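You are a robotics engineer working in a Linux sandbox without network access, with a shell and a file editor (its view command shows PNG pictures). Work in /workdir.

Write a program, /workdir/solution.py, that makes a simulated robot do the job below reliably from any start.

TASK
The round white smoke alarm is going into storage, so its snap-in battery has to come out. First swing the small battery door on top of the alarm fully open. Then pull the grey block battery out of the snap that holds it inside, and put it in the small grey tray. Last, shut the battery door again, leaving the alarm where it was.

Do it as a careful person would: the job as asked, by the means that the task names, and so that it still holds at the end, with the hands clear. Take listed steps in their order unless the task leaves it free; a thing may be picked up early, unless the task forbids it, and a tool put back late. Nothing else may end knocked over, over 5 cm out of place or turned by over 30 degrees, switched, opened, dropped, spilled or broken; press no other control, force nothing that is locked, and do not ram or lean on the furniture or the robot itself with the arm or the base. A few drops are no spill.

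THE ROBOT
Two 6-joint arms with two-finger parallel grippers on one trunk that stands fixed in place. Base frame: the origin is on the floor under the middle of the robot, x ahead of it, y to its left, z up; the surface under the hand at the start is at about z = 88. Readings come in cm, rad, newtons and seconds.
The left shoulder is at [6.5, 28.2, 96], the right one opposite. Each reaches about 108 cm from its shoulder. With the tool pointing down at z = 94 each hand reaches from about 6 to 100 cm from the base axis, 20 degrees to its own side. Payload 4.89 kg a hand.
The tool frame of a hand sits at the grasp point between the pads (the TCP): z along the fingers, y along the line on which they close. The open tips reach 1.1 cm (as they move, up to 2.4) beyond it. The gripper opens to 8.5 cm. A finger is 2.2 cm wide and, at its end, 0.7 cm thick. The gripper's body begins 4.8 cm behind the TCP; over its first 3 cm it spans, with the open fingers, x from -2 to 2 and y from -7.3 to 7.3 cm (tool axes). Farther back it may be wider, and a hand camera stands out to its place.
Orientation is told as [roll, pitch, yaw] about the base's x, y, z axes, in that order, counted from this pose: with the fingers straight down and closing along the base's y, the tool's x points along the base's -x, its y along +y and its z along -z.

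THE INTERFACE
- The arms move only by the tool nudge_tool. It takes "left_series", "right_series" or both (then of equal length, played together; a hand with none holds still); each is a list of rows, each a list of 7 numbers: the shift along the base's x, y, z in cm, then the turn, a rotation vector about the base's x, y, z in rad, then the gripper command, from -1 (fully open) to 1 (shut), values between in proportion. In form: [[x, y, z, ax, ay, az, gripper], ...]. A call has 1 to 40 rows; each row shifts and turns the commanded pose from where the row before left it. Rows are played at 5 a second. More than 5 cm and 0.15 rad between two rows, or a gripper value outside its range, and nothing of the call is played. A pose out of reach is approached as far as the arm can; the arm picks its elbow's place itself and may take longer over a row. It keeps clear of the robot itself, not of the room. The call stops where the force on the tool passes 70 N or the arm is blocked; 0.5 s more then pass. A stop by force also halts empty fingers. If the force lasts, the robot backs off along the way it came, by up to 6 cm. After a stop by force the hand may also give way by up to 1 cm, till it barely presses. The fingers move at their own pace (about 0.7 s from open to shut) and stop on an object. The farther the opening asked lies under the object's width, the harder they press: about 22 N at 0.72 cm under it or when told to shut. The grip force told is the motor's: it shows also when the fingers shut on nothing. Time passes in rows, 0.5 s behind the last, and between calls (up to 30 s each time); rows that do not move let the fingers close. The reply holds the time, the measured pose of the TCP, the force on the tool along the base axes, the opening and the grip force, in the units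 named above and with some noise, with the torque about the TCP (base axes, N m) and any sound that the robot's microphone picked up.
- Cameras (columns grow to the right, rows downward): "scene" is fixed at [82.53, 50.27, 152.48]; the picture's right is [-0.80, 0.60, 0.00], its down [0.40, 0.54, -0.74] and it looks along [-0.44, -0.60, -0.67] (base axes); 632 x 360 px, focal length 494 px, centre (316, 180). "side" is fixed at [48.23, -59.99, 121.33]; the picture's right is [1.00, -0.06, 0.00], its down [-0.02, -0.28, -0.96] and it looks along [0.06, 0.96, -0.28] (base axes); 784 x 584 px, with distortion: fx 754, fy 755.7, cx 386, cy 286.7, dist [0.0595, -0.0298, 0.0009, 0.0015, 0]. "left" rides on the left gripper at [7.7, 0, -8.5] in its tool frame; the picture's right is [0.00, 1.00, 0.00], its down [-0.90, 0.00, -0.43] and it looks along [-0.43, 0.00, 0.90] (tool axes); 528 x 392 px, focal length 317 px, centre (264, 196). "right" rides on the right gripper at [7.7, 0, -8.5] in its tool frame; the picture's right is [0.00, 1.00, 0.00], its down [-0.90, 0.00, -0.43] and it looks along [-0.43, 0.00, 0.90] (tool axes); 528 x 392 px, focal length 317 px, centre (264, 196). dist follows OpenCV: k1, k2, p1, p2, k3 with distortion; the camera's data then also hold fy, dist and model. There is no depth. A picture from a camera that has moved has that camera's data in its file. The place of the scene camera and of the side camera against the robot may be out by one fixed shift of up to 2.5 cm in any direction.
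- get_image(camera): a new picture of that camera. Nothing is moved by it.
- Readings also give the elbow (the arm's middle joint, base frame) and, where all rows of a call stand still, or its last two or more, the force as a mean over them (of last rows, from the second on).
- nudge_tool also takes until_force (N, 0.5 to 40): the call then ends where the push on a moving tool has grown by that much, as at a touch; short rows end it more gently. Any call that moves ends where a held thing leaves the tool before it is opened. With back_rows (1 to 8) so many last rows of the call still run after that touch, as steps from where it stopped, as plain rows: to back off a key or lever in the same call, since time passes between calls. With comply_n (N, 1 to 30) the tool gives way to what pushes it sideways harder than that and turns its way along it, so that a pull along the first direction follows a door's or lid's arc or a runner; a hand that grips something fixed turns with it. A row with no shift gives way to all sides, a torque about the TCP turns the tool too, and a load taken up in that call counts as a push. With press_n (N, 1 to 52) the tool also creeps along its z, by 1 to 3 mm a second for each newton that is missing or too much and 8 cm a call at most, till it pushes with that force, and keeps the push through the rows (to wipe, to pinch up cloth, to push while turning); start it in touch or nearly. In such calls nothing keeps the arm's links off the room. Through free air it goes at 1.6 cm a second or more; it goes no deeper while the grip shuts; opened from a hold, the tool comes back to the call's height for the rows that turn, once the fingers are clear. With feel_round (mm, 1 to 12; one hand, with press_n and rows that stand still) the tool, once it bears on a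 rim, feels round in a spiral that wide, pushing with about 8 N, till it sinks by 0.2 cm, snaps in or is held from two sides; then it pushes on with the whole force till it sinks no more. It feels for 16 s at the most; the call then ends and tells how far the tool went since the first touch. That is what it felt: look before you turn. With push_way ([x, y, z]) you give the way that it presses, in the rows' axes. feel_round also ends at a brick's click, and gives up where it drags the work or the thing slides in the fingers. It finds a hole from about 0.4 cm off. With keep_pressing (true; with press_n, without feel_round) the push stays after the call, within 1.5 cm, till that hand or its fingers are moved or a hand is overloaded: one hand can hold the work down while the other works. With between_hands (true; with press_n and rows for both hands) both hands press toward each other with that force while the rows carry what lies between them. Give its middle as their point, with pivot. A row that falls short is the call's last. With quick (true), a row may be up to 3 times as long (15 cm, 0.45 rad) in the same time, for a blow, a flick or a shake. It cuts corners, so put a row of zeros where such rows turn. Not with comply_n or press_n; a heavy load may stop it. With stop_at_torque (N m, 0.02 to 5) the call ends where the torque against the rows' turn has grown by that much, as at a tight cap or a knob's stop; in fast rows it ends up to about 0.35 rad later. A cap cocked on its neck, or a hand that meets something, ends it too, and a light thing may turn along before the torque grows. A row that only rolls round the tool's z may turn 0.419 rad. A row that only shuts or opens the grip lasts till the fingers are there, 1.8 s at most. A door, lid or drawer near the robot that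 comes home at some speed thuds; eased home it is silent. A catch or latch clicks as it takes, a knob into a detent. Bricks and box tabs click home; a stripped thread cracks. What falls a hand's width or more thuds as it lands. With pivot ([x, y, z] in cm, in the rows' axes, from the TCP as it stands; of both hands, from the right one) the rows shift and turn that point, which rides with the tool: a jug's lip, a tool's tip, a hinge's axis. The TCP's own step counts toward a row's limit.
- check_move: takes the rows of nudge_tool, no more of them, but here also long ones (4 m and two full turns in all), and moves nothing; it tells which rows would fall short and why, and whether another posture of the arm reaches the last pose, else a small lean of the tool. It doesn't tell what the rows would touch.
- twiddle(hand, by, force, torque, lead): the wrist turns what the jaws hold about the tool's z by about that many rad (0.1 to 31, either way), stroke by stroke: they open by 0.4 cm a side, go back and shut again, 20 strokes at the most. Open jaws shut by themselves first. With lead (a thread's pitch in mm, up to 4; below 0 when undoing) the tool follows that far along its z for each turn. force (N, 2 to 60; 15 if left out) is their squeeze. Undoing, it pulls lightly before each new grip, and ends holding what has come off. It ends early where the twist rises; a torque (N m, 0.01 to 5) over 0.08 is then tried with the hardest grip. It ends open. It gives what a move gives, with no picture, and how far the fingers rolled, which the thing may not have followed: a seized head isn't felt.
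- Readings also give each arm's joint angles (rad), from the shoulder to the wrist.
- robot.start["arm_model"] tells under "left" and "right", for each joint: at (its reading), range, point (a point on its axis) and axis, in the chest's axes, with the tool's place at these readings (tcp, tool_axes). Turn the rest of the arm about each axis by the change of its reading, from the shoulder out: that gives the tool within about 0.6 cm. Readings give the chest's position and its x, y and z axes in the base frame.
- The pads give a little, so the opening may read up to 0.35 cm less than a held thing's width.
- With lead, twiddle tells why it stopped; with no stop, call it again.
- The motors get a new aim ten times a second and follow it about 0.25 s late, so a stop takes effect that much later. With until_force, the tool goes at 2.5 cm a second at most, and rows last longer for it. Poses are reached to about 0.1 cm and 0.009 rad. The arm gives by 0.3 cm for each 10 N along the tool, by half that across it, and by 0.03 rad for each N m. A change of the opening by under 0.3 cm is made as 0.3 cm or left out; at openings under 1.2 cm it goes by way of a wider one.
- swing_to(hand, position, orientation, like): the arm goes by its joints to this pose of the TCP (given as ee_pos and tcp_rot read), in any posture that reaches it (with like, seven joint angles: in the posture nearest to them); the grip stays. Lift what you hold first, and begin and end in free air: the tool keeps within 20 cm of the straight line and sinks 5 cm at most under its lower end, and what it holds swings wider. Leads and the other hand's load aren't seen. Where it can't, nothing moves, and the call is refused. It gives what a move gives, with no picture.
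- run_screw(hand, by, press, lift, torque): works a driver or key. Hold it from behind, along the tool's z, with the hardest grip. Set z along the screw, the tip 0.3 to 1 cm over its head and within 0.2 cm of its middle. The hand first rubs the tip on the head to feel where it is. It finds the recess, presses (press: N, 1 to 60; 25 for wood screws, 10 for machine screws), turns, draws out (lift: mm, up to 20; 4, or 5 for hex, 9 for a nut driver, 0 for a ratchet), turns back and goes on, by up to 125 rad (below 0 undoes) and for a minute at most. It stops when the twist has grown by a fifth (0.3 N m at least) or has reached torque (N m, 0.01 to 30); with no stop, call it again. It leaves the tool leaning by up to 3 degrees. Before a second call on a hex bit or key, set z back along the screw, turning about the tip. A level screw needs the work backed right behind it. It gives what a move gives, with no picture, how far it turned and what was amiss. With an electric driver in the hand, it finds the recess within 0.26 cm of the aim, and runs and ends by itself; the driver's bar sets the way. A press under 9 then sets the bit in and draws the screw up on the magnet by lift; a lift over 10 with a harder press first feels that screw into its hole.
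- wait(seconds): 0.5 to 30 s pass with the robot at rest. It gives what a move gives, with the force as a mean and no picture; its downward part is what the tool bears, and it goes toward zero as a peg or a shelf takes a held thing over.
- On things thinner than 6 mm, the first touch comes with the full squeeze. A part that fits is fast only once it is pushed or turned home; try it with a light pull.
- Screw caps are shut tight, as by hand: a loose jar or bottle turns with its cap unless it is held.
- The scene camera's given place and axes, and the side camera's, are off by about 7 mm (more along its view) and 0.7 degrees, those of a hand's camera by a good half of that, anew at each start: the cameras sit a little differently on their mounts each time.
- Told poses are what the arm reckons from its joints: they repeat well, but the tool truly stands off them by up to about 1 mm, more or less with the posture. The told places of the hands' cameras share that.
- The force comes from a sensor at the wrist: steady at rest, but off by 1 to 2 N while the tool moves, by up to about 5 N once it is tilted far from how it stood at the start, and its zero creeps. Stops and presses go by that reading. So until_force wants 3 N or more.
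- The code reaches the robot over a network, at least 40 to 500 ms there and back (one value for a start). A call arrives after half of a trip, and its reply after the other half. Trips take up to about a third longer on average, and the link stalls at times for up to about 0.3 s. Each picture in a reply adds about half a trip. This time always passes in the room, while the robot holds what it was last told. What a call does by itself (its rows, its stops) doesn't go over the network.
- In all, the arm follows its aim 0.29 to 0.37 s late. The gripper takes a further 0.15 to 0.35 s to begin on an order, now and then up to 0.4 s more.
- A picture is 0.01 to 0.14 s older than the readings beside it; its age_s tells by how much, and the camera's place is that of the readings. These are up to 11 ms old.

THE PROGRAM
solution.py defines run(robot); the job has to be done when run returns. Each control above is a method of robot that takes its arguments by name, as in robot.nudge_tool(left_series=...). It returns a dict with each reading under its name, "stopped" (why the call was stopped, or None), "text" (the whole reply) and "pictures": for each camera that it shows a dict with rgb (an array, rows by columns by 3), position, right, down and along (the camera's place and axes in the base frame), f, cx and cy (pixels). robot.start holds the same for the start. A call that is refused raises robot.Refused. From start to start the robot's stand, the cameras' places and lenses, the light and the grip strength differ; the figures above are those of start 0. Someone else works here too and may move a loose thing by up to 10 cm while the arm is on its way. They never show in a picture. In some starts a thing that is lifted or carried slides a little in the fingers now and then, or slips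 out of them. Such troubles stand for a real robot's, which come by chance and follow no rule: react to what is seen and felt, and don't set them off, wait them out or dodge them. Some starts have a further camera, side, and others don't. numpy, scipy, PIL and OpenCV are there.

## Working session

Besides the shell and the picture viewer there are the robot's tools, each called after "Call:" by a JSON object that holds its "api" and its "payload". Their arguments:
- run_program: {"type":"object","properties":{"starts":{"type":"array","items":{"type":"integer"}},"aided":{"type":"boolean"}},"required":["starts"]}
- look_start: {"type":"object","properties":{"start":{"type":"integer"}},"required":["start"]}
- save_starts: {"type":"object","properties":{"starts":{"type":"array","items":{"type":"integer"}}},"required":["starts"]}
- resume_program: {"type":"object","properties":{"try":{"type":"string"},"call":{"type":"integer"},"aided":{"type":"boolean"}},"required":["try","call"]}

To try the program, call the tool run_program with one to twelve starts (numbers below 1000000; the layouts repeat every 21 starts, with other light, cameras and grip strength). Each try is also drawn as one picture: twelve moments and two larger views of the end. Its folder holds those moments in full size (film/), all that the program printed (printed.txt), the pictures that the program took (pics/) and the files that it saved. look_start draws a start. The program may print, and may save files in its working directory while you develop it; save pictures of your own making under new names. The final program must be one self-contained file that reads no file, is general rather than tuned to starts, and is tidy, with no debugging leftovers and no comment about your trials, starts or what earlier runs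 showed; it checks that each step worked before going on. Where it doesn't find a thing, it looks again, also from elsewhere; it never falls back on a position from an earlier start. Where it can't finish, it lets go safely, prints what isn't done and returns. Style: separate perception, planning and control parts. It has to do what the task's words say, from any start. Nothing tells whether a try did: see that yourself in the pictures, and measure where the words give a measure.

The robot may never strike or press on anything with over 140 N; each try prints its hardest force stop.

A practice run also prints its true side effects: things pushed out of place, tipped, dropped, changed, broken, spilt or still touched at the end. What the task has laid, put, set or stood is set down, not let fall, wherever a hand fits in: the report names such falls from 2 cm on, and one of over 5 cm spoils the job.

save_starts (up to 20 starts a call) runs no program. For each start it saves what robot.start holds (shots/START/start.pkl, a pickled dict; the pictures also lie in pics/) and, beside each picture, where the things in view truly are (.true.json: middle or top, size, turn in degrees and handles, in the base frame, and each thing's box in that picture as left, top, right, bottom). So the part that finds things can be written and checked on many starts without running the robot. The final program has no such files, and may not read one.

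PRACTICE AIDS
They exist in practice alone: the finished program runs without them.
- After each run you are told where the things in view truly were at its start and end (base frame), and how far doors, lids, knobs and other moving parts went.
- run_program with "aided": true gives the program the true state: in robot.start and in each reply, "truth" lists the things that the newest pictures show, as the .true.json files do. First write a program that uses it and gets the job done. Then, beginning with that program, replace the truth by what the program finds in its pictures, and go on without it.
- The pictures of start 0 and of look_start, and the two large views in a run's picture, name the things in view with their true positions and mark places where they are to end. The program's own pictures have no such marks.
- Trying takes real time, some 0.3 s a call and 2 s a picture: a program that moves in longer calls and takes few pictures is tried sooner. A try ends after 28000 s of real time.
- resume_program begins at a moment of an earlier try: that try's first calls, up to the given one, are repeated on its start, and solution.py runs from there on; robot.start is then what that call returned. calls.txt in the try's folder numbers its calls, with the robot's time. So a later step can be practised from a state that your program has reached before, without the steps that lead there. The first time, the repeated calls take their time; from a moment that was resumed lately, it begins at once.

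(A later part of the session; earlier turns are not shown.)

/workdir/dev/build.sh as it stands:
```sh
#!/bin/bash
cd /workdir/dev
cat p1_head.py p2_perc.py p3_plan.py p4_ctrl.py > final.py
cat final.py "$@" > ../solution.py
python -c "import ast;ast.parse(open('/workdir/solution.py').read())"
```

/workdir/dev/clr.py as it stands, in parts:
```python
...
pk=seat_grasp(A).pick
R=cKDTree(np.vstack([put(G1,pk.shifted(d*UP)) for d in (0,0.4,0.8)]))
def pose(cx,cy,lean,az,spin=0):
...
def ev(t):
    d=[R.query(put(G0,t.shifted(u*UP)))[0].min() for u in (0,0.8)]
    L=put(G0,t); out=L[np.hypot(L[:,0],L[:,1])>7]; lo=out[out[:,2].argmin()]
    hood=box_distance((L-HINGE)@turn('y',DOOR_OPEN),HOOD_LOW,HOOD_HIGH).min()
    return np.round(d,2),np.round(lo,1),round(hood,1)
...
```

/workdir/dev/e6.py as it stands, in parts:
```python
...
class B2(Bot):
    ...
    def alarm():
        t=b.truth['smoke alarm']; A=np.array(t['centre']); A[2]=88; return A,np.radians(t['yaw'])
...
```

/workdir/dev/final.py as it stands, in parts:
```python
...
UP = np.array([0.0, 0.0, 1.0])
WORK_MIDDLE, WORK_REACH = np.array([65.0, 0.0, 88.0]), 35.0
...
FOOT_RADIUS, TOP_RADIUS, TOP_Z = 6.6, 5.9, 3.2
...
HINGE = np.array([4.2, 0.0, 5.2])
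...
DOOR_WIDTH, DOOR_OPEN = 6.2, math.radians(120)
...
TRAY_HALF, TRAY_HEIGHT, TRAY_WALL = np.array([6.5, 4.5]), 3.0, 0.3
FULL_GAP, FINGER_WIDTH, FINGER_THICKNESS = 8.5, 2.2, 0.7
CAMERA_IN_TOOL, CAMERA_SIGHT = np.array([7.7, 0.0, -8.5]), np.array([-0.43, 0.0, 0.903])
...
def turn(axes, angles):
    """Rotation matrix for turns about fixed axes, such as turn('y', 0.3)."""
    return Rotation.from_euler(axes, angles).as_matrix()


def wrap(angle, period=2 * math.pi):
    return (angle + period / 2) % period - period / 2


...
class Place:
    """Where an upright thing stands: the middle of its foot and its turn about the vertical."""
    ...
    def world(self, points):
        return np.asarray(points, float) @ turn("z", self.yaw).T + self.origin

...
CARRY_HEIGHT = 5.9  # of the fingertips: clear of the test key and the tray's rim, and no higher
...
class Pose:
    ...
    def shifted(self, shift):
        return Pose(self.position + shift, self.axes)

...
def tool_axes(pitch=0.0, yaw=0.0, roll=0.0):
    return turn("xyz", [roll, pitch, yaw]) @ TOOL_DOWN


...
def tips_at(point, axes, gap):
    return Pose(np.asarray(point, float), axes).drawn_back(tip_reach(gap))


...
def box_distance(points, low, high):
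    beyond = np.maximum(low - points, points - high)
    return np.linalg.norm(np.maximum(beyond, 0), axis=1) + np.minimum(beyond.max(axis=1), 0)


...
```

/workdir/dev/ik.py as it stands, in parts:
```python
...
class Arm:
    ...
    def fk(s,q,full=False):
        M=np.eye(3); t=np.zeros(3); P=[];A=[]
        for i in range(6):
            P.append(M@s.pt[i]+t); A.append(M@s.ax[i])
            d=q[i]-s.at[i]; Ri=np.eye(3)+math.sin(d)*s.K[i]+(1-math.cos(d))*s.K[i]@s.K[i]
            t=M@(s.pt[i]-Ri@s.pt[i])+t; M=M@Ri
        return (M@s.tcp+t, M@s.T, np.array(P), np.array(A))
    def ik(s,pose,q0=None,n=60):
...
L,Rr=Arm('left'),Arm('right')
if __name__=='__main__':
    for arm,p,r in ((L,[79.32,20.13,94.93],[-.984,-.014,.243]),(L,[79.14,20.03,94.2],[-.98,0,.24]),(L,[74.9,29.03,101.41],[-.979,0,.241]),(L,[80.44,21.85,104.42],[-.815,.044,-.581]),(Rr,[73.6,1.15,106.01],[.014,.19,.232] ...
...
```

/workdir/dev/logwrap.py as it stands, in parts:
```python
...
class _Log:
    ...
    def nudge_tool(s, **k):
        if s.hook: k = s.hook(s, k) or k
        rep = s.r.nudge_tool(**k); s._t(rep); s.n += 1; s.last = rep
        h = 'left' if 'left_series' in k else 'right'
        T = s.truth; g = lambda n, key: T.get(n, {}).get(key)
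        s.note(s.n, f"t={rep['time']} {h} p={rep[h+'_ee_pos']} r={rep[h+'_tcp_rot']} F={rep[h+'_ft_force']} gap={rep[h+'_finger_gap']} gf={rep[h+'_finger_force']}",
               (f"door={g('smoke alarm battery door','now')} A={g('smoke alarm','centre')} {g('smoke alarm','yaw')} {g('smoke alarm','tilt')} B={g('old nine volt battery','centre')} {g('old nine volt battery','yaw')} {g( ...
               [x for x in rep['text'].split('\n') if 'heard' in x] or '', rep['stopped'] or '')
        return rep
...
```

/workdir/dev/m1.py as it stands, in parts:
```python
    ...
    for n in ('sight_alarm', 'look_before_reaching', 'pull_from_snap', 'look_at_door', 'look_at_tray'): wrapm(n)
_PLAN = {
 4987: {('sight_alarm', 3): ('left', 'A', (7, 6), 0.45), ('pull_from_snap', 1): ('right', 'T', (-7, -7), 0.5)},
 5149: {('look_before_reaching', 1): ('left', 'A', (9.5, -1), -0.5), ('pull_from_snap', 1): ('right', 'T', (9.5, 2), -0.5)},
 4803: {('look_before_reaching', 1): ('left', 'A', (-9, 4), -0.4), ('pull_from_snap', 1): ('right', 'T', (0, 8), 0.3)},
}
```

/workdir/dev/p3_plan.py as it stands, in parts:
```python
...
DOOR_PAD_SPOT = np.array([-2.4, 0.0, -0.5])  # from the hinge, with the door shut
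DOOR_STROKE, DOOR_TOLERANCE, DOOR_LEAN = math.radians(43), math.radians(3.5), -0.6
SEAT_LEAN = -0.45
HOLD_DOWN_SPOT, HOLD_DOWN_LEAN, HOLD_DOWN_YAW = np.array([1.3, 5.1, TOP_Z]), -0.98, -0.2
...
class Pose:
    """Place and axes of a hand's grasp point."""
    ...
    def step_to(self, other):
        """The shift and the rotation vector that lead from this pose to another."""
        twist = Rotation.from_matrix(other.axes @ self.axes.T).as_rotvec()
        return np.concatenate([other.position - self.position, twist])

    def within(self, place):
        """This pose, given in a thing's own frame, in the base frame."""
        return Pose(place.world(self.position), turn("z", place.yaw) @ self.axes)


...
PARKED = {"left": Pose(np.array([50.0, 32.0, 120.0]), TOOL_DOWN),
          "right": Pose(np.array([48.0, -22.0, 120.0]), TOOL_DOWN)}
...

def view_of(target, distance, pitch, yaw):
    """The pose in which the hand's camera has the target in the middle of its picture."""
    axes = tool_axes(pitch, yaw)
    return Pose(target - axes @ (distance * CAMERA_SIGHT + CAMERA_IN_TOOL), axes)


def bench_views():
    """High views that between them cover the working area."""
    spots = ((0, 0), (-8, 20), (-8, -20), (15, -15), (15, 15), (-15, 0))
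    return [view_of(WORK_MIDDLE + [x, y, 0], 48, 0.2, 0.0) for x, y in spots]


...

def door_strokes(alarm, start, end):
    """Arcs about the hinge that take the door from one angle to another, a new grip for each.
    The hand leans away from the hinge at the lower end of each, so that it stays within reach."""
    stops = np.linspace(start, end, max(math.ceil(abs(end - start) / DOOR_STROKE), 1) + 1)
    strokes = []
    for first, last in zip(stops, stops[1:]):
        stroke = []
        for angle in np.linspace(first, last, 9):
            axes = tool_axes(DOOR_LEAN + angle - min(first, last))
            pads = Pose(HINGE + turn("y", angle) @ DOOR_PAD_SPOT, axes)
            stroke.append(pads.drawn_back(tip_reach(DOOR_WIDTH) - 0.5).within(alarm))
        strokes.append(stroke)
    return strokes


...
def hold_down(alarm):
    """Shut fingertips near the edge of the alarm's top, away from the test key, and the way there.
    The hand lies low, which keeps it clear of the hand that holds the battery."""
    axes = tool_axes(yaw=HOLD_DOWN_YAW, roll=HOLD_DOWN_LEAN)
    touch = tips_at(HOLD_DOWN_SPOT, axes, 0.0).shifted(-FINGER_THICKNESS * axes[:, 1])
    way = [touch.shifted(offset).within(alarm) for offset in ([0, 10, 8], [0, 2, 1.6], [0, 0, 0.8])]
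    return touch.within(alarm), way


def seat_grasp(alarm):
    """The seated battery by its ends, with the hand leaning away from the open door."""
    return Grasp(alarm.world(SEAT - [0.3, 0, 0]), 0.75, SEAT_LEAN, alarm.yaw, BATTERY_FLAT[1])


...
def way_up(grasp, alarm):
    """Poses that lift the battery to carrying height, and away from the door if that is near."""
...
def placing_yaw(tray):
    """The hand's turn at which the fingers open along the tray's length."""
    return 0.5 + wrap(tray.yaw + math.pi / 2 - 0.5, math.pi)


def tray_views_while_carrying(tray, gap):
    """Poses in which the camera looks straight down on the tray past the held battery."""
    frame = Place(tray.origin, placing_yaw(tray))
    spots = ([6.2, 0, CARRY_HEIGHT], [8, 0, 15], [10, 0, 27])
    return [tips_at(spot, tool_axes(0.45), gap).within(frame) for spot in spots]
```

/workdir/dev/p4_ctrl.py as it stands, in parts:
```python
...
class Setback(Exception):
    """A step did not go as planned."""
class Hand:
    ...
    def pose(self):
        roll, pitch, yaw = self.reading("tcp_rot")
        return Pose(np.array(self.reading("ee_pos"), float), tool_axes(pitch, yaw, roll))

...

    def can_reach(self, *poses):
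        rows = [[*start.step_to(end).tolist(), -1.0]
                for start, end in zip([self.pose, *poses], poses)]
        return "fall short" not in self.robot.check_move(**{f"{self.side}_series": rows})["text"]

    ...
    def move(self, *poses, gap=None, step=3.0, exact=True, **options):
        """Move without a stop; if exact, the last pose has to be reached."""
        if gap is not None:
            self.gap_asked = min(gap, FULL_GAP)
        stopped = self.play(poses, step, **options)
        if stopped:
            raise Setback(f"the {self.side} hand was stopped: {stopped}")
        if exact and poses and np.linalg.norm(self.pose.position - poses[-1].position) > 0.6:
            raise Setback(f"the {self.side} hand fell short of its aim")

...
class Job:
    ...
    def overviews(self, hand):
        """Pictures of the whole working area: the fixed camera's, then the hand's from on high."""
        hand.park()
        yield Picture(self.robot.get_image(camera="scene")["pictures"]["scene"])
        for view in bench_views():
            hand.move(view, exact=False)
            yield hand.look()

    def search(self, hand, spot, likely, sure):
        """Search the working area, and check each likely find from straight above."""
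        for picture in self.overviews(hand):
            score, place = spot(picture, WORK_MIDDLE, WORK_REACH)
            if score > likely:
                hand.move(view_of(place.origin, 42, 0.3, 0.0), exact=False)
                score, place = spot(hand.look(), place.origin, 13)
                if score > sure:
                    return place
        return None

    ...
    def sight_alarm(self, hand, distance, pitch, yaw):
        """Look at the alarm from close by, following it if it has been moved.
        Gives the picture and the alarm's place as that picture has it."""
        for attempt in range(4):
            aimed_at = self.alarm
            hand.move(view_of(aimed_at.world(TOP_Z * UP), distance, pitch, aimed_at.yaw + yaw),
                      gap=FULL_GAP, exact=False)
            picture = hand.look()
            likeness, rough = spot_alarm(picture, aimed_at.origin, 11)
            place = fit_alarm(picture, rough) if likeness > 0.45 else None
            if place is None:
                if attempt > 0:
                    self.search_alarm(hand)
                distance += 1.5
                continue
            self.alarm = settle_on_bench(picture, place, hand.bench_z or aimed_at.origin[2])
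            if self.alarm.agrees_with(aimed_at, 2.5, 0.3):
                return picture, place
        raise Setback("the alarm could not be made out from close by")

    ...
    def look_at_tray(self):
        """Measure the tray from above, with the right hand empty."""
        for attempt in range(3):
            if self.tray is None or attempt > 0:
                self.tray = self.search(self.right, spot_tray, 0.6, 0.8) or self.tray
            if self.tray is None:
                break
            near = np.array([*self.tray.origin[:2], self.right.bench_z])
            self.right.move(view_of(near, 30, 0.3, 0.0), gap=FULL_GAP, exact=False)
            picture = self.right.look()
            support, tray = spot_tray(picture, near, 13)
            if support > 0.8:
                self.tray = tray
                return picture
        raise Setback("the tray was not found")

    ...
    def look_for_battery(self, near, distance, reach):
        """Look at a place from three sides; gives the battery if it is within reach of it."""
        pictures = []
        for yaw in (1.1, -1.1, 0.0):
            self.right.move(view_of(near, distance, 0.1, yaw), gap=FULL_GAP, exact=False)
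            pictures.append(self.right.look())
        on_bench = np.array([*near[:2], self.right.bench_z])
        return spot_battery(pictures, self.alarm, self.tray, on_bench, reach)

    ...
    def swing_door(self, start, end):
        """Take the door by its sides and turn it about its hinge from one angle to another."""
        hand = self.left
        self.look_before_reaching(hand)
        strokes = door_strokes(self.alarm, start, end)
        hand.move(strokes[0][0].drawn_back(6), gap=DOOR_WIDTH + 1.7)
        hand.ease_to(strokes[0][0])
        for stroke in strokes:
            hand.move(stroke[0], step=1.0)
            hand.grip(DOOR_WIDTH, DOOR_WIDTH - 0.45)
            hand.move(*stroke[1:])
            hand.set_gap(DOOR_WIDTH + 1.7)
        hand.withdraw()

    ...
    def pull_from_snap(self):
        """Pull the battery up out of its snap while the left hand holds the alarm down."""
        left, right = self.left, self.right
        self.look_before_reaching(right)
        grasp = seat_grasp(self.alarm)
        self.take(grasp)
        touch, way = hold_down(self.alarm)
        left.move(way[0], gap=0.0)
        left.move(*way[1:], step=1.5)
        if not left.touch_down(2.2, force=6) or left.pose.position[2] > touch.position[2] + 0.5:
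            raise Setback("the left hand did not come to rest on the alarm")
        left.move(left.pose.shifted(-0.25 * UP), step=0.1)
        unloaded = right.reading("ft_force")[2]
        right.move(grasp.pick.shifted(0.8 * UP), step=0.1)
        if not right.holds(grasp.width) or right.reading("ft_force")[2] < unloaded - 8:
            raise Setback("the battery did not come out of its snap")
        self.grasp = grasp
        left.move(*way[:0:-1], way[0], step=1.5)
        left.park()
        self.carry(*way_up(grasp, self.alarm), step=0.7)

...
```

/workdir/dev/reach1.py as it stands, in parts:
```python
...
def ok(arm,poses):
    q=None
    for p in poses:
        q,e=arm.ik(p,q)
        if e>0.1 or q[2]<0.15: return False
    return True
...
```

View /workdir/dev/g.png

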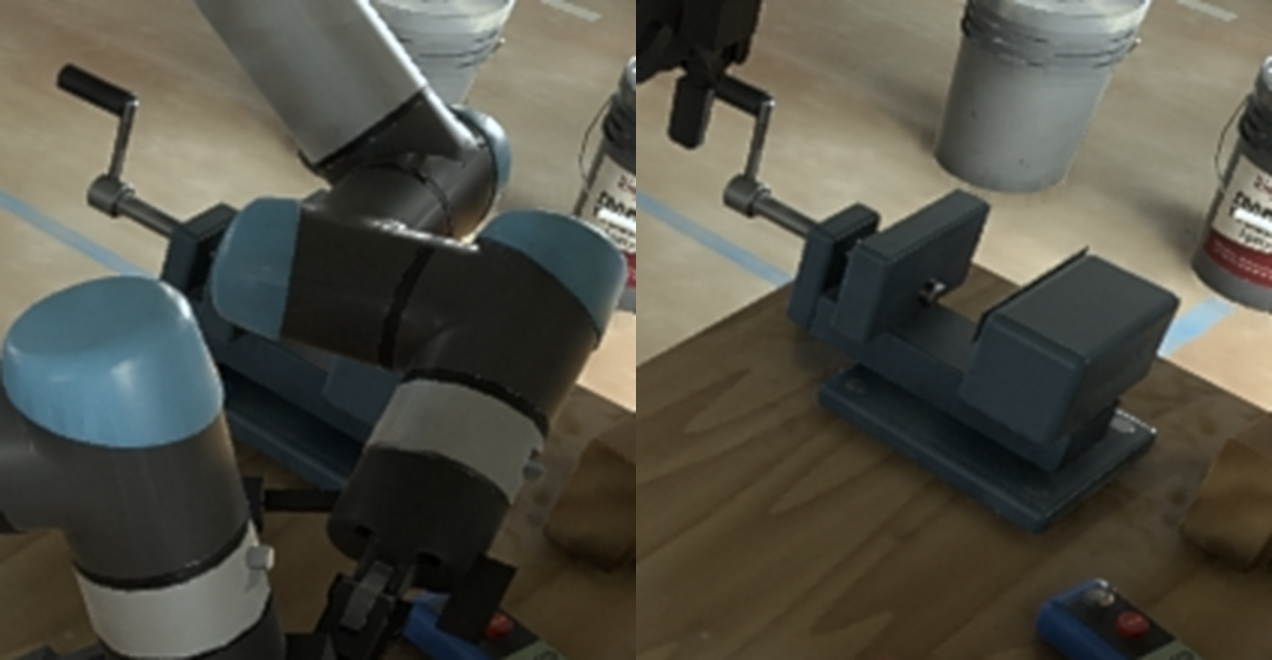

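```bash
cd /workdir/dev; cat > room.py <<'E'
exec(open('/workdir/dev/ik.py').read().split("if __name__")[0])
def obstacles(ax):
    return {'vise':([ax-23,46.5,88],[ax-3,57.5,100.5]),'handle':([ax-36,51,88],[ax-28,53,105]),
            'driver':([ax+9,-46,88],[ax+18,-24,115]),'charger':([ax+19,-3,88],[ax+33,15,93.5]),
            'plinth':([ax+2,52,88],[ax+12,64,96]),'tester':([ax-0.5,22.5,88],[ax+16,30,91.2])}
def spheres(arm,q):
    p,M,P,A=arm.fk(q); z=M[:,2]; W=p-24.2*z
    C=[];r=[]
    def cap(a,b,rad,n=8):
        for t in np.linspace(0,1,n): C.append(a*(1-t)+b*t); r.append(rad)
    u=(P[4]-P[3])/np.linalg.norm(P[4]-P[3]); w=(W-P[4])/np.linalg.norm(W-P[4])
    cap(P[2],P[3],5.5); cap(P[3]-2*u,P[4],5.5,4); cap(P[4]-2*w,W,5,4); cap(W-2*z,p-10*z,4.5,5)
    cap(p+M@CAMERA_IN_TOOL,p+M@CAMERA_IN_TOOL,3,1)
    for s in (-1,1): cap(p+M@[0,s*5,-6],p+M@[0,s*3,0],1.5,3)
    return np.array(C),np.array(r)
def room(arm,q,ax):
    C,r=spheres(arm,q)
    d={n:(box_distance(C,np.array(lo),np.array(hi))-r).min() for n,(lo,hi) in obstacles(ax).items()}
    n=min(d,key=d.get); return d[n],n
E
cat > hd.py <<'E'
exec(open('room.py').read())
src=open('clr.py').read().split("if __name__")[0].split('\n',1)[1].replace('R=cKDTree','RT=cKDTree').replace('R.query','RT.query').replace('L=put','LL=put').replace('near=L[','near=LL[').replace('out=L[np.hypot(L[:,0],L[:,1])>7]','out=LL[np.hypot(LL[:,0],LL[:,1])>7]').replace('(L-HINGE)','(LL-HINGE)')
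exec(src)
def hd(spot,lean,yaw):
    axes=tool_axes(yaw=yaw,roll=lean)
    return tips_at([*spot,TOP_Z],axes,0.0).shifted(-FINGER_THICKNESS*axes[:,1])
if __name__=='__main__':
    print('hand-hand clearance / hood clearance by relative yaw')
    for spot in ((1.3,5.1),(0,5.3),(2.2,4.8),(-1.2,5.15)):
        for lean in (-0.98,-1.08):
            print(spot,lean,' | '.join(f"{y}: {min(ev(hd(spot,lean,y))[0]):.2f}/{ev(hd(spot,lean,y))[2]}" for y in (-0.75,-0.5,-0.2,0,0.15,0.35)))
    print('world yaw: elbow angle / room')
    for x,y,ax in ((63,7,63),(68,7,68),(73,7,73),(63,17,63),(73,17,73),(80,14,73),(83,7,73),(80,0,73),(73,-3,73),(56,14,63),(53,7,63)):
        out=[]
        for psi in (-0.5,-0.35,-0.2,-0.05,0.1):
            t=hd((1.3,5.1),-0.98,psi).shifted([x,y,88.1]); q0,e0=L.ik(t.shifted([0,8,8])); q,e=L.ik(t,q0); d,n=room(L,q,ax)
            out.append(f"{psi}: {q0[2]:.2f},{q[2]:.2f}/{d:.1f}{n[0]}")
        print(x,y,' | '.join(out))
E
python hd.py
```

```text
hand-hand clearance / hood clearance by relative yaw
(1.3, 5.1) -0.98 -0.75: 0.89/2.0 | -0.5: 1.02/2.1 | -0.2: 1.27/2.2 | 0: 1.12/2.3 | 0.15: 0.89/2.4 | 0.35: 0.53/2.5
(1.3, 5.1) -1.08 -0.75: 0.97/2.1 | -0.5: 1.11/2.2 | -0.2: 1.37/2.3 | 0: 1.27/2.4 | 0.15: 1.17/2.5 | 0.35: 0.93/2.6
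(0, 5.3) -0.98 -0.75: 0.68/2.3 | -0.5: 0.93/2.8 | -0.2: 1.26/2.9 | 0: 1.16/3.0 | 0.15: 0.93/3.0 | 0.35: 0.58/3.2
(0, 5.3) -1.08 -0.75: 1.10/2.5 | -0.5: 1.27/2.9 | -0.2: 1.32/2.9 | 0: 1.27/3.0 | 0.15: 1.20/3.1 | 0.35: 1.07/3.2
(2.2, 4.8) -0.98 -0.75: 0.59/1.5 | -0.5: 0.73/1.6 | -0.2: 1.00/1.7 | 0: 0.94/1.8 | 0.15: 0.71/1.9 | 0.35: 0.35/2.0
(2.2, 4.8) -1.08 -0.75: 0.66/1.5 | -0.5: 0.82/1.6 | -0.2: 1.09/1.7 | 0: 1.27/1.8 | 0.15: 1.11/1.9 | 0.35: 0.78/2.1
(-1.2, 5.15) -0.98 -0.75: 0.01/2.6 | -0.5: 0.49/3.2 | -0.2: 0.94/3.6 | 0: 0.96/3.7 | 0.15: 0.71/3.7 | 0.35: 0.38/3.8
(-1.2, 5.15) -1.08 -0.75: 0.44/2.7 | -0.5: 0.81/3.4 | -0.2: 1.03/3.7 | 0: 1.16/3.7 | 0.15: 1.23/3.7 | 0.35: 1.20/3.8
world yaw: elbow angle / room
63 7 -0.5: 1.29,1.40/1.0t | -0.35: 1.44,1.54/0.5t | -0.2: 1.58,1.68/0.2t | -0.05: 1.72,1.82/0.1t | 0.1: 1.85,1.94/0.1t
68 7 -0.5: 1.09,1.20/1.0t | -0.35: 1.25,1.36/0.5t | -0.2: 1.41,1.52/0.2t | -0.05: 1.56,1.66/0.1t | 0.1: 1.71,1.79/0.1t
73 7 -0.5: 0.84,0.97/1.0t | -0.35: 1.04,1.16/0.5t | -0.2: 1.22,1.33/0.2t | -0.05: 1.39,1.49/0.1t | 0.1: 1.55,1.62/0.1t
63 17 -0.5: 1.25,1.40/-2.0t | -0.35: 1.38,1.53/-2.0t | -0.2: 1.51,1.66/-2.0t | -0.05: 1.64,1.80/-2.0t | 0.1: 1.78,1.93/-2.0t
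73 17 -0.5: 0.79,0.97/-2.0t | -0.35: 0.98,1.15/-2.0t | -0.2: 1.16,1.31/-2.0t | -0.05: 1.32,1.47/-2.0t | 0.1: 1.48,1.62/-2.0t
80 14 -0.5: 0.05,0.51/-1.1t | -0.35: 0.59,0.80/-1.2t | -0.2: 0.85,1.02/-1.3t | -0.05: 1.07,1.22/-1.4t | 0.1: 1.26,1.38/-1.4t
83 7 -0.5: 0.03,0.03/-0.8t | -0.35: 0.37,0.59/0.5t | -0.2: 0.73,0.88/0.2t | -0.05: 0.98,1.09/0.1t | 0.1: 1.18,1.25/0.1t
80 0 -0.5: 0.23,0.44/3.5c | -0.35: 0.66,0.77/4.5c | -0.2: 0.93,1.01/5.7c | -0.05: 1.14,1.19/3.1v | 0.1: 1.31,1.33/1.0v
73 -3 -0.5: 0.84,0.91/8.4t | -0.35: 1.05,1.12/8.1v | -0.2: 1.24,1.30/5.7v | -0.05: 1.41,1.44/4.0v | 0.1: 1.55,1.56/2.8v
56 14 -0.5: 1.51,1.64/-0.1t | -0.35: 1.62,1.76/0.8t | -0.2: 1.74,1.88/2.1t | -0.05: 1.86,2.01/3.4t | 0.1: 1.98,2.13/2.5h
53 7 -0.5: 1.63,1.73/3.0t | -0.35: 1.74,1.86/3.9t | -0.2: 1.86,1.98/4.6v | -0.05: 1.98,2.10/3.0v | 0.1: 2.10,2.22/0.9v
```

```bash
cd /workdir/dev; cp p3_plan.py p3_v2.py; cp p4_ctrl.py p4_v2.py; python - <<'E'
def sub(f,pairs):
    s=open(f).read()
    for a,b in pairs:
        assert s.count(a)==1,(f,a,s.count(a))
        s=s.replace(a,b)
    open(f,'w').write(s)
sub('p3_plan.py',[
('''DOOR_STROKE, DOOR_TOLERANCE, DOOR_LEAN = math.radians(43), math.radians(3.5), -0.6
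''','''DOOR_STROKE_LIMITS = np.radians([43, 32, 21])  # with shorter strokes the hand reaches farther
DOOR_TOLERANCE, DOOR_LEAN = math.radians(3.5), -0.6
'''),
('''    def within(self, place):''','''    def tilted(self, angle, pivot):
        swing = turn("y", angle)
        return Pose(pivot + swing @ (self.position - pivot), swing @ self.axes)

    def within(self, place):'''),
('''def view_of(target, distance, pitch, yaw):
    """The pose in which the hand's camera has the target in the middle of its picture."""
    axes = tool_axes(pitch, yaw)
    return Pose(target - axes @ (distance * CAMERA_SIGHT + CAMERA_IN_TOOL), axes)


def bench_views():
    """High views that between them cover the working area."""
    spots = ((0, 0), (-8, 20), (-8, -20), (15, -15), (15, 15), (-15, 0))
    return [view_of(WORK_MIDDLE + [x, y, 0], 48, 0.2, 0.0) for x, y in spots]
''','''def views_of(target, distance, pitch, yaw):
    """Poses in which the hand's camera has the target in the middle of its picture: the one
    asked for, then others that lean back toward the robot and so need less reach."""
    axes = tool_axes(pitch, yaw)
    view = Pose(target - axes @ (distance * CAMERA_SIGHT + CAMERA_IN_TOOL), axes)
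    return [view.tilted(-lean, target) for lean in (0.0, 0.2, 0.4, 0.6)]


def bench_spots():
    """Points whose views from on high between them cover the working area."""
    offsets = ((0, 0), (-8, 20), (-8, -20), (15, -15), (15, 15), (-15, 0))
    return [WORK_MIDDLE + [x, y, 0] for x, y in offsets]
'''),
('def door_strokes(alarm, start, end):','def door_strokes(alarm, start, end, longest):'),
('abs(end - start) / DOOR_STROKE)','abs(end - start) / longest)'),
('''    The hand lies low, which keeps it clear of the hand that holds the battery."""
    axes = tool_axes(yaw=HOLD_DOWN_YAW, roll=HOLD_DOWN_LEAN)
    touch = tips_at(HOLD_DOWN_SPOT, axes, 0.0).shifted(-FINGER_THICKNESS * axes[:, 1])
    way = [touch.shifted(offset).within(alarm) for offset in ([0, 10, 8], [0, 2, 1.6], [0, 0, 0.8])]
    return touch.within(alarm), way
''','''    The hand lies low, which keeps it clear of the hand that holds the battery. As far as that hand
    leaves room, it keeps its own heading, at which its wrist stays high and within reach."""
    yaw = np.clip(HOLD_DOWN_YAW - alarm.yaw, -0.75, 0.15)
    axes = tool_axes(yaw=yaw, roll=HOLD_DOWN_LEAN)
    touch = tips_at(HOLD_DOWN_SPOT, axes, 0.0).shifted(-FINGER_THICKNESS * axes[:, 1])
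    offsets = np.array([[-2, 10, 8], [-0.4, 2, 1.6], [0, 0, 0.8]]) @ turn("z", yaw).T
    return touch.within(alarm), [touch.shifted(offset).within(alarm) for offset in offsets]
'''),
('return 0.5 + wrap(tray.yaw + math.pi / 2 - 0.5, math.pi)','return 0.9 + wrap(tray.yaw + math.pi / 2 - 0.9, math.pi)'),
])
sub('p4_ctrl.py',[
('''    def can_reach(self, *poses):''','''    def look_at(self, target, distance, pitch, yaw):
        """With the hand empty, take a picture of the target from the first view within reach."""
        for view in views_of(target, distance, pitch, yaw):
            self.move(view, gap=FULL_GAP, exact=False)
            if self.is_at(view):
                break
        return self.look()

    def is_at(self, pose):
        return np.linalg.norm(self.pose.position - pose.position) < 0.6

    def can_reach(self, *poses):'''),
('if exact and poses and np.linalg.norm(self.pose.position - poses[-1].position) > 0.6:','if exact and poses and not self.is_at(poses[-1]):'),
('''        for view in bench_views():
            hand.move(view, exact=False)
            yield hand.look()
''','''        for spot in bench_spots():
            yield hand.look_at(spot, 48, 0.2, 0.0)
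'''),
('''                hand.move(view_of(place.origin, 42, 0.3, 0.0), exact=False)
                score, place = spot(hand.look(), place.origin, 13)
''','''                score, place = spot(hand.look_at(place.origin, 42, 0.3, 0.0), place.origin, 13)
'''),
('''            hand.move(view_of(aimed_at.world(TOP_Z * UP), distance, pitch, aimed_at.yaw + yaw),
                      gap=FULL_GAP, exact=False)
            picture = hand.look()
''','''            picture = hand.look_at(aimed_at.world(TOP_Z * UP), distance, pitch, aimed_at.yaw + yaw)
'''),
('''            self.right.move(view_of(near, 30, 0.3, 0.0), gap=FULL_GAP, exact=False)
            picture = self.right.look()
''','''            picture = self.right.look_at(near, 30, 0.3, 0.0)
'''),
('''        pictures = []
        for yaw in (1.1, -1.1, 0.0):
            self.right.move(view_of(near, distance, 0.1, yaw), gap=FULL_GAP, exact=False)
            pictures.append(self.right.look())
''','''        pictures = [self.right.look_at(near, distance, 0.1, yaw) for yaw in (1.1, -1.1, 0.0)]
'''),
('''        strokes = door_strokes(self.alarm, start, end)
''','''        for longest in DOOR_STROKE_LIMITS:
            strokes = door_strokes(self.alarm, start, end, longest)
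            if hand.can_reach(*(pose for stroke in strokes for pose in (stroke[0], stroke[-1]))):
                break
        else:
            raise Setback("the door is out of reach")
'''),
])
E
./build.sh; cat > paths.py <<'E'
exec(open('room.py').read().replace("for s in (-1,1): cap(p+M@[0,s*5,-6],p+M@[0,s*3,0],1.5,3)",""))
def walk(arm,q,a,b,ax):
    w=a.step_to(b); n=int(max(np.linalg.norm(w[:3])/4,np.linalg.norm(w[3:])/0.2,1))+1; best=(99,'')
    for t in np.linspace(0,1,n+1)[1:]:
        q,e=arm.ik(Pose(a.position+t*w[:3],R.from_rotvec(t*w[3:]).as_matrix()@a.axes),q,25)
        best=min(best,room(arm,q,ax))
    return q,e<0.1 and q[2]>0.1,best
class Sim:
    def __init__(s,arm,side,ax): s.arm=arm; s.p=PARKED[side]; s.q=arm.ik(s.p)[0]; s.ax=ax; s.worst=(99,'',''); s.bad=[]
    def go(s,name,*ps,must=True):
        for p in ps:
            s.q,ok,b=walk(s.arm,s.q,s.p,p,s.ax); s.p=p; s.worst=min(s.worst,(round(b[0],1),b[1],name))
            if not ok and must: s.bad.append(name)
        return ok
    def look(s,name,*a):
        for i,v in enumerate(views_of(*a)):
            if s.go(name,v,must=False): return i
        s.bad.append(name)
    def reach(s,ps):
        q=s.q
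        for p in ps:
            q,e=s.arm.ik(p,q)
            if e>0.1 or q[2]<0.1: return False
        return True
def job(ax,al,tr):
    l,r=Sim(L,'left',ax),Sim(Rr,'right',ax); top=al.world(TOP_Z*UP)
    l.look('lsearch',al.origin,42,.3,0)
    for p,y in ((0.1,0),(-.2,.7),(-.2,-1),(-.5,0)): l.look(f'lsurv{y}',top,21,p,al.yaw+y)
    l.look('doorside',top,23,-.4,al.yaw-1.3); l.look('doorfront',top,23,-.2,al.yaw); l.look('pre',top,20,-.45,al.yaw)
    for longest in DOOR_STROKE_LIMITS:
        st=door_strokes(al,0,DOOR_OPEN+DOOR_TOLERANCE,longest); ps=[p for s in st for p in (s[0],s[-1])]
        if l.reach(ps): break
    l.go('door',*ps); l.go('park',PARKED['left']); t,w=hold_down(al); l.go('hold',*w,t); l.go('hold',*w[::-1],PARKED['left'])
    for p,y in ((0.1,0),(-.2,-.7),(-.2,1),(-.5,0)): r.look(f'rsurv{y}',top,21,p,al.yaw+y)
    r.go('park',PARKED['right']); r.look('rsearch',tr.origin,42,.3,0); r.look('tray',tr.origin,30,.3,0); r.look('pre',top,20,-.45,al.yaw)
    g=seat_grasp(al); r.go('seat',g.pick,*way_up(g,al)); v=tray_views_while_carrying(tr,4.6); r.go('carryview',v[0])
    d=g.pose(tr.world(TRAY_WALL*UP),placing_yaw(tr)); r.go('place',d.shifted(4.8*UP),d,d.shifted(7*UP)); r.look('tray',tr.origin,30,.3,0); r.go('park',PARKED['right'])
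    return len(st),l.worst,l.bad,r.worst,r.bad
def P(x,y,deg): return Place(np.array([x,y,88.1]),math.radians(deg))
if __name__=='__main__':
    from multiprocessing import Pool
    cases=[(ax,(ax,7,0),(ax-6,-11,0)) for ax in (63,68,73)]
    for ax in (63,73):
        for a in range(0,360,60):
            for yaw in (-25,25):
                dx,dy=10*math.cos(math.radians(a)),10*math.sin(math.radians(a))
                cases.append((ax,(round(ax+dx),round(7+dy),yaw),(round(ax-6+dx),round(-11+dy),yaw)))
    def f(c): return c,job(c[0],P(*c[1]),P(*c[2]))
    import multiprocessing as mp
    with mp.get_context('fork').Pool(4) as p:
        for c,r in p.imap(f,cases): print(c,*r)
E
time OMP_NUM_THREADS=1 python paths.py 2>&1 | sed 's/np.float64//g'
```

```text
(63, (63, 7, 0), (57, -11, 0)) 3 ((3.1), 'tester', 'hold') [] ((10.1), 'driver', 'place') []
(68, (68, 7, 0), (62, -11, 0)) 3 ((3.1), 'tester', 'hold') [] ((10.1), 'driver', 'place') []
(73, (73, 7, 0), (67, -11, 0)) 6 ((6.7), 'vise', 'hold') ['lsearch', 'lsurv0.7', 'lsurv-1', 'lsurv0', 'doorside', 'door', 'door', 'door', 'door', 'door', 'door', 'door', 'door', 'door', 'door', 'door', 'door', 'hold', 'hold', 'hold', 'hold', 'hold', 'hold', 'hold'] ((10.1), 'driver', 'place') []
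(63, (73, 7, -25), (67, -11, -25)) 3 ((3.3), 'tester', 'hold') ['lsearch', 'lsurv0.7', 'lsurv-1'] ((3.6), 'driver', 'place') []
(63, (73, 7, 25), (67, -11, 25)) 3 ((3.1), 'tester', 'hold') ['lsearch', 'lsurv-1', 'lsurv0'] ((-2.7), 'driver', 'place') []
(63, (68, 16, -25), (62, -2, -25)) 3 ((3.1), 'tester', 'hold') [] ((5.2), 'tester', 'seat') []
(63, (68, 16, 25), (62, -2, 25)) 3 ((3.1), 'tester', 'hold') [] ((5.6), 'driver', 'place') []
(63, (58, 16, -25), (52, -2, -25)) 3 ((3.1), 'tester', 'hold') [] ((10.4), 'tester', 'seat') []
(63, (58, 16, 25), (52, -2, 25)) 3 ((2.5), 'vise', 'hold') [] ((11.5), 'tester', 'seat') []
(63, (53, 7, -25), (47, -11, -25)) 3 ((4.0), 'tester', 'hold') [] ((16.4), 'driver', 'carryview') []
(63, (53, 7, 25), (47, -11, 25)) 3 ((4.7), 'vise', 'hold') [] ((15.3), 'driver', 'place') []
(63, (58, -2, -25), (52, -20, -25)) 3 ((6.6), 'vise', 'hold') [] ((11.2), 'driver', 'carryview') []
(63, (58, -2, 25), (52, -20, 25)) 3 ((4.9), 'vise', 'hold') [] ((10.1), 'driver', 'place') []
(63, (68, -2, -25), (62, -20, -25)) 6 ((10.1), 'tester', 'lsearch') ['lsearch', 'lsurv0', 'lsurv0.7', 'lsurv0', 'doorfront', 'pre', 'door', 'door', 'door', 'door', 'door', 'door', 'door', 'door', 'door', 'door', 'door', 'door', 'park', 'hold', 'hold', 'hold', 'hold', 'hold', 'hold', 'hold', 'hold'] ((3.4), 'driver', 'tray') []
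(63, (68, -2, 25), (62, -20, 25)) 6 ((5.5), 'tester', 'hold') ['lsearch', 'lsurv0', 'lsurv0.7', 'lsurv-1', 'lsurv0', 'doorside', 'doorfront', 'pre', 'door', 'door', 'door', 'door', 'door', 'door', 'door', 'door', 'door', 'door', 'door', 'door', 'park', 'hold', 'hold', 'hold', 'hold', 'hold', 'hold', 'hold', 'hold'] ((0.1), 'driver', 'place') []
(73, (83, 7, -25), (77, -11, -25)) 6 ((7.9), 'tester', 'lsearch') ['lsearch', 'lsurv0', 'lsurv0.7', 'lsurv-1', 'lsurv0', 'doorside', 'doorfront', 'pre', 'door', 'door', 'door', 'door', 'door', 'door', 'door', 'door', 'door', 'door', 'door', 'door', 'park', 'hold', 'hold', 'hold', 'hold', 'hold', 'hold', 'hold', 'hold'] ((4.5), 'driver', 'place') ['rsurv0', 'rsurv-0.7', 'rsurv1', 'rsurv0', 'pre', 'seat', 'seat', 'seat', 'carryview', 'place', 'place', 'place']
(73, (83, 7, 25), (77, -11, 25)) 6 ((7.9), 'tester', 'lsearch') ['lsearch', 'lsurv0', 'lsurv0.7', 'lsurv-1', 'lsurv0', 'doorside', 'doorfront', 'pre', 'door', 'door', 'door', 'door', 'door', 'door', 'door', 'door', 'door', 'door', 'door', 'door', 'park', 'hold', 'hold', 'hold', 'hold', 'hold', 'hold', 'hold', 'hold'] ((6.6), 'charger', 'rsurv0') ['rsurv0', 'rsurv-0.7', 'rsurv1', 'rsurv0', 'rsearch', 'tray', 'pre', 'seat', 'seat', 'seat', 'carryview', 'place', 'place', 'place', 'tray', 'park']
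(73, (78, 16, -25), (72, -2, -25)) 6 ((-8.0), 'vise', 'hold') ['lsearch', 'lsurv0.7', 'door', 'door', 'door', 'door', 'door', 'door', 'park', 'hold', 'hold', 'hold', 'hold', 'hold', 'hold', 'hold', 'hold'] ((7.5), 'tester', 'rsurv0') ['rsurv0', 'rsurv-0.7', 'rsurv1', 'rsurv0', 'pre', 'seat', 'seat', 'seat', 'carryview', 'place', 'place', 'place']
(73, (78, 16, 25), (72, -2, 25)) 6 ((-9.3), 'vise', 'hold') ['lsearch', 'lsurv0', 'lsurv0.7', 'lsurv0', 'doorfront', 'pre', 'door', 'door', 'door', 'door', 'door', 'door', 'door', 'door', 'door', 'door', 'door', 'door', 'park', 'hold', 'hold', 'hold', 'hold', 'hold', 'hold', 'hold', 'hold'] ((1.0), 'driver', 'rsearch') ['rsurv0', 'rsurv-0.7', 'rsurv1', 'rsurv0', 'rsearch', 'tray', 'pre', 'seat', 'seat', 'seat', 'carryview', 'place', 'place', 'place', 'tray', 'park']
(73, (68, 16, -25), (62, -2, -25)) 3 ((3.1), 'tester', 'hold') [] ((10.4), 'tester', 'seat') []
(73, (68, 16, 25), (62, -2, 25)) 3 ((2.5), 'vise', 'hold') [] ((11.5), 'tester', 'seat') []
(73, (63, 7, -25), (57, -11, -25)) 3 ((4.0), 'tester', 'hold') [] ((17.4), 'driver', 'carryview') []
(73, (63, 7, 25), (57, -11, 25)) 3 ((4.5), 'vise', 'hold') [] ((15.3), 'driver', 'place') []
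(73, (68, -2, -25), (62, -20, -25)) 6 ((12.2), 'vise', 'hold') ['lsearch', 'lsurv0', 'lsurv0.7', 'lsurv0', 'doorfront', 'pre', 'door', 'door', 'door', 'door', 'door', 'door', 'door', 'door', 'door', 'door', 'door', 'door', 'park', 'hold', 'hold', 'hold', 'hold', 'hold', 'hold', 'hold', 'hold'] ((12.1), 'driver', 'carryview') []
(73, (68, -2, 25), (62, -20, 25)) 6 ((9.9), 'tester', 'hold') ['lsearch', 'lsurv0', 'lsurv0.7', 'lsurv-1', 'lsurv0', 'doorside', 'doorfront', 'pre', 'door', 'door', 'door', 'door', 'door', 'door', 'door', 'door', 'door', 'door', 'door', 'door', 'park', 'hold', 'hold', 'hold', 'hold', 'hold', 'hold', 'hold', 'hold'] ((10.1), 'driver', 'place') []
(73, (78, -2, -25), (72, -20, -25)) 6 ((12.1), 'vise', 'lsearch') ['lsearch', 'lsurv0', 'lsurv0.7', 'lsurv-1', 'lsurv0', 'doorside', 'doorfront', 'pre', 'door', 'door', 'door', 'door', 'door', 'door', 'door', 'door', 'door', 'door', 'door', 'door', 'park', 'hold', 'hold', 'hold', 'hold', 'hold', 'hold', 'hold', 'hold'] ((3.4), 'driver', 'tray') []
(73, (78, -2, 25), (72, -20, 25)) 6 ((12.1), 'vise', 'lsearch') ['lsearch', 'lsurv0', 'lsurv0.7', 'lsurv-1', 'lsurv0', 'doorside', 'doorfront', 'pre', 'door', 'door', 'door', 'door', 'door', 'door', 'door', 'door', 'door', 'door', 'door', 'door', 'park', 'hold', 'hold', 'hold', 'hold', 'hold', 'hold', 'hold', 'hold'] ((0.1), 'driver', 'place') []
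real	0m8.764s
user	0m16.654s
sys	0m0.074s
```

```bash
cd /workdir/dev; python - <<'E'
s=open('paths.py').read()
a=s.index('def walk'); b=s.index('class Sim')
s=s[:a]+'''def walk(arm,q,a,b,ax):
    w=a.step_to(b); n=int(max(np.linalg.norm(w[:3])/3,np.linalg.norm(w[3:])/0.15,1))+1; best=(99,''); last=a
    for t in np.linspace(0,1,n+1)[1:]:
        p=Pose(a.position+t*w[:3],R.from_rotvec(t*w[3:]).as_matrix()@a.axes)
        q2,e=arm.ik(p,q,40); ok=e<0.1 and q2[2]>0.15
        if ok: q=q2; last=p; best=min(best,room(arm,q,ax))
    return q,ok,best,last
'''+s[b:]
s=s.replace("s.q,ok,b=walk(s.arm,s.q,s.p,p,s.ax); s.p=p;","s.q,ok,b,s.p=walk(s.arm,s.q,s.p,p,s.ax);").replace("q[2]<0.1:","q[2]<0.15:")
open('paths.py','w').write(s)
E
time OMP_NUM_THREADS=1 python paths.py 2>&1 | sed 's/np.float64//g' | cut -c1-200
```

```text
(63, (63, 7, 0), (57, -11, 0)) 3 ((3.1), 'tester', 'hold') [] ((10.1), 'driver', 'place') []
(68, (68, 7, 0), (62, -11, 0)) 3 ((3.1), 'tester', 'hold') [] ((10.1), 'driver', 'place') []
(73, (73, 7, 0), (67, -11, 0)) 3 ((3.1), 'tester', 'hold') [] ((10.1), 'driver', 'place') []
(63, (73, 7, -25), (67, -11, -25)) 3 ((3.3), 'tester', 'hold') [] ((3.5), 'driver', 'place') []
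(63, (73, 7, 25), (67, -11, 25)) 3 ((3.1), 'tester', 'hold') [] ((-2.7), 'driver', 'place') []
(63, (68, 16, -25), (62, -2, -25)) 3 ((3.1), 'tester', 'hold') [] ((5.2), 'tester', 'seat') []
(63, (68, 16, 25), (62, -2, 25)) 3 ((3.1), 'tester', 'hold') [] ((5.6), 'driver', 'place') []
(63, (58, 16, -25), (52, -2, -25)) 3 ((3.1), 'tester', 'hold') [] ((10.4), 'tester', 'seat') []
(63, (58, 16, 25), (52, -2, 25)) 3 ((2.5), 'vise', 'hold') [] ((11.5), 'tester', 'seat') []
(63, (53, 7, -25), (47, -11, -25)) 3 ((4.0), 'tester', 'hold') [] ((16.4), 'driver', 'carryview') []
(63, (53, 7, 25), (47, -11, 25)) 3 ((4.7), 'vise', 'hold') [] ((15.3), 'driver', 'place') []
(63, (58, -2, -25), (52, -20, -25)) 3 ((6.6), 'vise', 'hold') [] ((11.2), 'driver', 'carryview') []
(63, (58, -2, 25), (52, -20, 25)) 3 ((4.9), 'vise', 'hold') [] ((10.1), 'driver', 'place') []
(63, (68, -2, -25), (62, -20, -25)) 3 ((5.0), 'charger', 'hold') [] ((3.4), 'driver', 'tray') []
(63, (68, -2, 25), (62, -20, 25)) 3 ((5.4), 'vise', 'hold') [] ((0.1), 'driver', 'place') []
(73, (83, 7, -25), (77, -11, -25)) 4 ((3.3), 'tester', 'hold') ['hold', 'hold'] ((5.2), 'driver', 'place') ['carryview']
(73, (83, 7, 25), (77, -11, 25)) 4 ((3.1), 'tester', 'hold') [] ((-2.7), 'driver', 'place') []
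(73, (78, 16, -25), (72, -2, -25)) 3 ((3.1), 'tester', 'hold') [] ((5.2), 'tester', 'seat') ['carryview']
(73, (78, 16, 25), (72, -2, 25)) 3 ((3.1), 'tester', 'hold') [] ((6.1), 'driver', 'place') []
(73, (68, 16, -25), (62, -2, -25)) 3 ((3.1), 'tester', 'hold') [] ((10.4), 'tester', 'seat') []
(73, (68, 16, 25), (62, -2, 25)) 3 ((2.5), 'vise', 'hold') [] ((11.5), 'tester', 'seat') []
(73, (63, 7, -25), (57, -11, -25)) 3 ((4.0), 'tester', 'hold') [] ((17.4), 'driver', 'carryview') []
(73, (63, 7, 25), (57, -11, 25)) 3 ((4.5), 'vise', 'hold') [] ((15.3), 'driver', 'place') []
(73, (68, -2, -25), (62, -20, -25)) 3 ((6.8), 'vise', 'hold') [] ((12.1), 'driver', 'carryview') []
(73, (68, -2, 25), (62, -20, 25)) 3 ((5.1), 'vise', 'hold') [] ((10.1), 'driver', 'place') []
(73, (78, -2, -25), (72, -20, -25)) 4 ((5.0), 'charger', 'hold') [] ((3.4), 'driver', 'tray') []
(73, (78, -2, 25), (72, -20, 25)) 4 ((5.5), 'vise', 'hold') [] ((0.1), 'driver', 'place') []
real	0m4.289s
user	0m7.944s
sys	0m0.077s
```

```bash
cd /workdir/dev; cat > paths2.py <<'E'
exec(open('paths.py').read().split("if __name__")[0])
def tjob(ax,al,tr,off,vp):
    r=Sim(Rr,'right',ax); g=seat_grasp(al); r.go('seat',g.pick,*way_up(g,al)); r.worst=(99,'','')
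    yaw=tr.yaw+off; fr=Place(tr.origin,yaw)
    v=tips_at([6.2,0,CARRY_HEIGHT],tool_axes(vp),4.6).within(fr); r.go('cv',v); a=r.worst[0]; r.worst=(99,'','')
    d=g.pose(tr.world(TRAY_WALL*UP),yaw); r.go('pl',d.shifted(4.8*UP),d,d.shifted(7*UP))
    return f"{a:5.1f}/{r.worst[0]:5.1f} {','.join(set(r.bad)):5}"
for ax in (63,73):
  for dx,dy in ((0,0),(10,0),(7,-7),(0,-10),(7,7),(-10,0)):
    for yaw in (-25,0,25):
        if yaw and (dx,dy) in ((0,0),(-10,0)): continue
        print(ax,dx,dy,yaw,' | '.join(tjob(ax,P(ax,7,0),P(ax-6+dx,-11+dy,yaw),math.radians(o),0.45) for o in (90,70,-90,-70)))
E
OMP_NUM_THREADS=1 python paths2.py
```

```text
63 0 0 0  14.7/ 10.1       |  11.4/ 10.5       |  10.1/ 10.5       |   4.4/  6.4      
63 10 0 -25   7.5/  3.5       |   5.0/  2.0       |   5.7/  1.7       |   1.7/  1.7      
63 10 0 0  10.0/  0.2       |   8.0/  3.7       |   0.5/  0.7       |  -4.6/ -1.8      
63 10 0 25  12.5/ -2.7       |  10.4/ -0.7       |  -5.1/ -2.2       |  -3.0/ -0.2      
63 7 -7 -25   3.3/  3.6       |   1.4/  2.1       |   7.0/  2.2       |   4.5/  4.0      
63 7 -7 0   7.8/  3.0       |   4.0/  4.5       |   3.5/  3.5       |  -2.1/ -0.3      
63 7 -7 25  10.6/ -1.9       |   8.8/  2.0       |  -3.2/ -1.5       |  -7.1/ -4.8      
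63 0 -10 -25   7.2/  9.6       |   4.2/  7.1       |  13.5/  9.4       |  10.6/ 10.7      
63 0 -10 0  12.9/ 10.0       |   8.3/ 10.6       |   9.9/ 10.5       |   4.4/  6.3      
63 0 -10 25  14.9/  5.1       |  13.8/  9.0       |   3.0/  5.0       |  -1.3/  1.6      
63 7 7 -25  12.1/  7.1       |   9.7/  5.8       |  11.2/  7.3       |   5.2/  6.9      
63 7 7 0  14.4/  6.6       |  12.6/  7.1       |   3.8/  6.0       |  -0.2/  4.5      
63 7 7 25  16.1/  4.2       |  14.8/  5.9       |  -0.1/  3.9       |   0.5/  2.0      
63 -10 0 0  17.9/ 20.0       |  16.7/ 18.0       |  17.2/ 20.3       |  13.8/ 16.0      
73 0 0 0  15.6/ 10.1       |  12.1/ 11.4       |  10.1/ 10.5       |   4.4/  6.4      
73 10 0 -25   7.8/  5.2 cv    |   6.7/  6.1 cv    |   5.7/  2.2       |   1.7/  1.7      
73 10 0 0  10.4/  0.2       |   8.4/  4.2 cv    |   0.5/  0.7       |  -4.6/ -1.8      
73 10 0 25  13.4/ -2.7       |  11.0/ -0.7       |  -5.1/ -2.2       |  -3.0/ -0.2      
73 7 -7 -25   3.6/  4.1       |   2.4/  4.0 cv    |   7.0/  2.9       |   4.5/  4.0      
73 7 -7 0   8.6/  3.0       |   4.5/  5.1       |   3.5/  3.5       |  -2.1/ -0.3      
73 7 -7 25  10.6/ -1.9       |   9.7/  2.0       |  -3.2/ -1.5       |  -7.1/ -4.8      
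73 0 -10 -25   7.9/ 10.2       |   4.6/  7.6       |  13.5/ 10.1       |  10.6/ 10.7      
73 0 -10 0  13.5/ 10.0       |   9.0/ 10.6       |   9.9/ 10.5       |   4.4/  6.3      
73 0 -10 25  14.9/  5.1       |  13.8/  9.0       |   3.0/  5.0       |  -1.3/  1.6      
73 7 7 -25  12.7/  9.4 cv    |  10.4/  9.3 cv    |  11.2/  8.0 pl    |   5.2/  6.9      
73 7 7 0  15.1/  6.6       |  13.2/  9.5 cv    |   3.8/  6.0       |  -0.2/  4.5      
73 7 7 25  16.9/  4.6       |  15.6/  5.9       |  -0.1/  3.9       |   0.7/  2.3      
73 -10 0 0  17.9/ 20.0       |  17.9/ 19.2       |  18.3/ 20.3       |  13.8/ 16.0      
```

```bash
cd /workdir/dev; python - <<'E'
def sub(f,pairs):
    s=open(f).read()
    for a,b in pairs:
        assert s.count(a)==1,(f,a,s.count(a))
        s=s.replace(a,b)
    open(f,'w').write(s)
sub('p4_ctrl.py',[
('left.move(way[0], gap=0.0)','left.move(way[0], gap=0.0, exact=False)'),
('left.move(*way[:0:-1], way[0], step=1.5)','left.move(*way[::-1], step=1.5, exact=False)'),
])
sub('logwrap.py',[("if 'heard' in x]","if 'heard' in x or 'leant' in x or 'hardest' in x or 'touch' in x[:40] and 'stopped' not in x]")])
s=open('m1.py').read()
s=s[:s.index('_PLAN = {')]+'''_PLAN = {
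 4987: {('sight_alarm', 3): ('left', 'A', (7, 6), 0.45), ('pull_from_snap', 1): ('right', 'T', (7, -7), 0.45)},
 5149: {('look_before_reaching', 1): ('left', 'A', (9.5, -1), -0.5), ('pull_from_snap', 1): ('right', 'T', (9.5, -2), 0.0)},
 4803: {('look_before_reaching', 1): ('left', 'A', (9.5, 1), -0.3), ('pull_from_snap', 1): ('right', 'T', (10, -1), 0.45)},
}
'''
open('m1.py','w').write(s)
E
./build.sh logwrap.py m1.py
```

```text
(no output)
```

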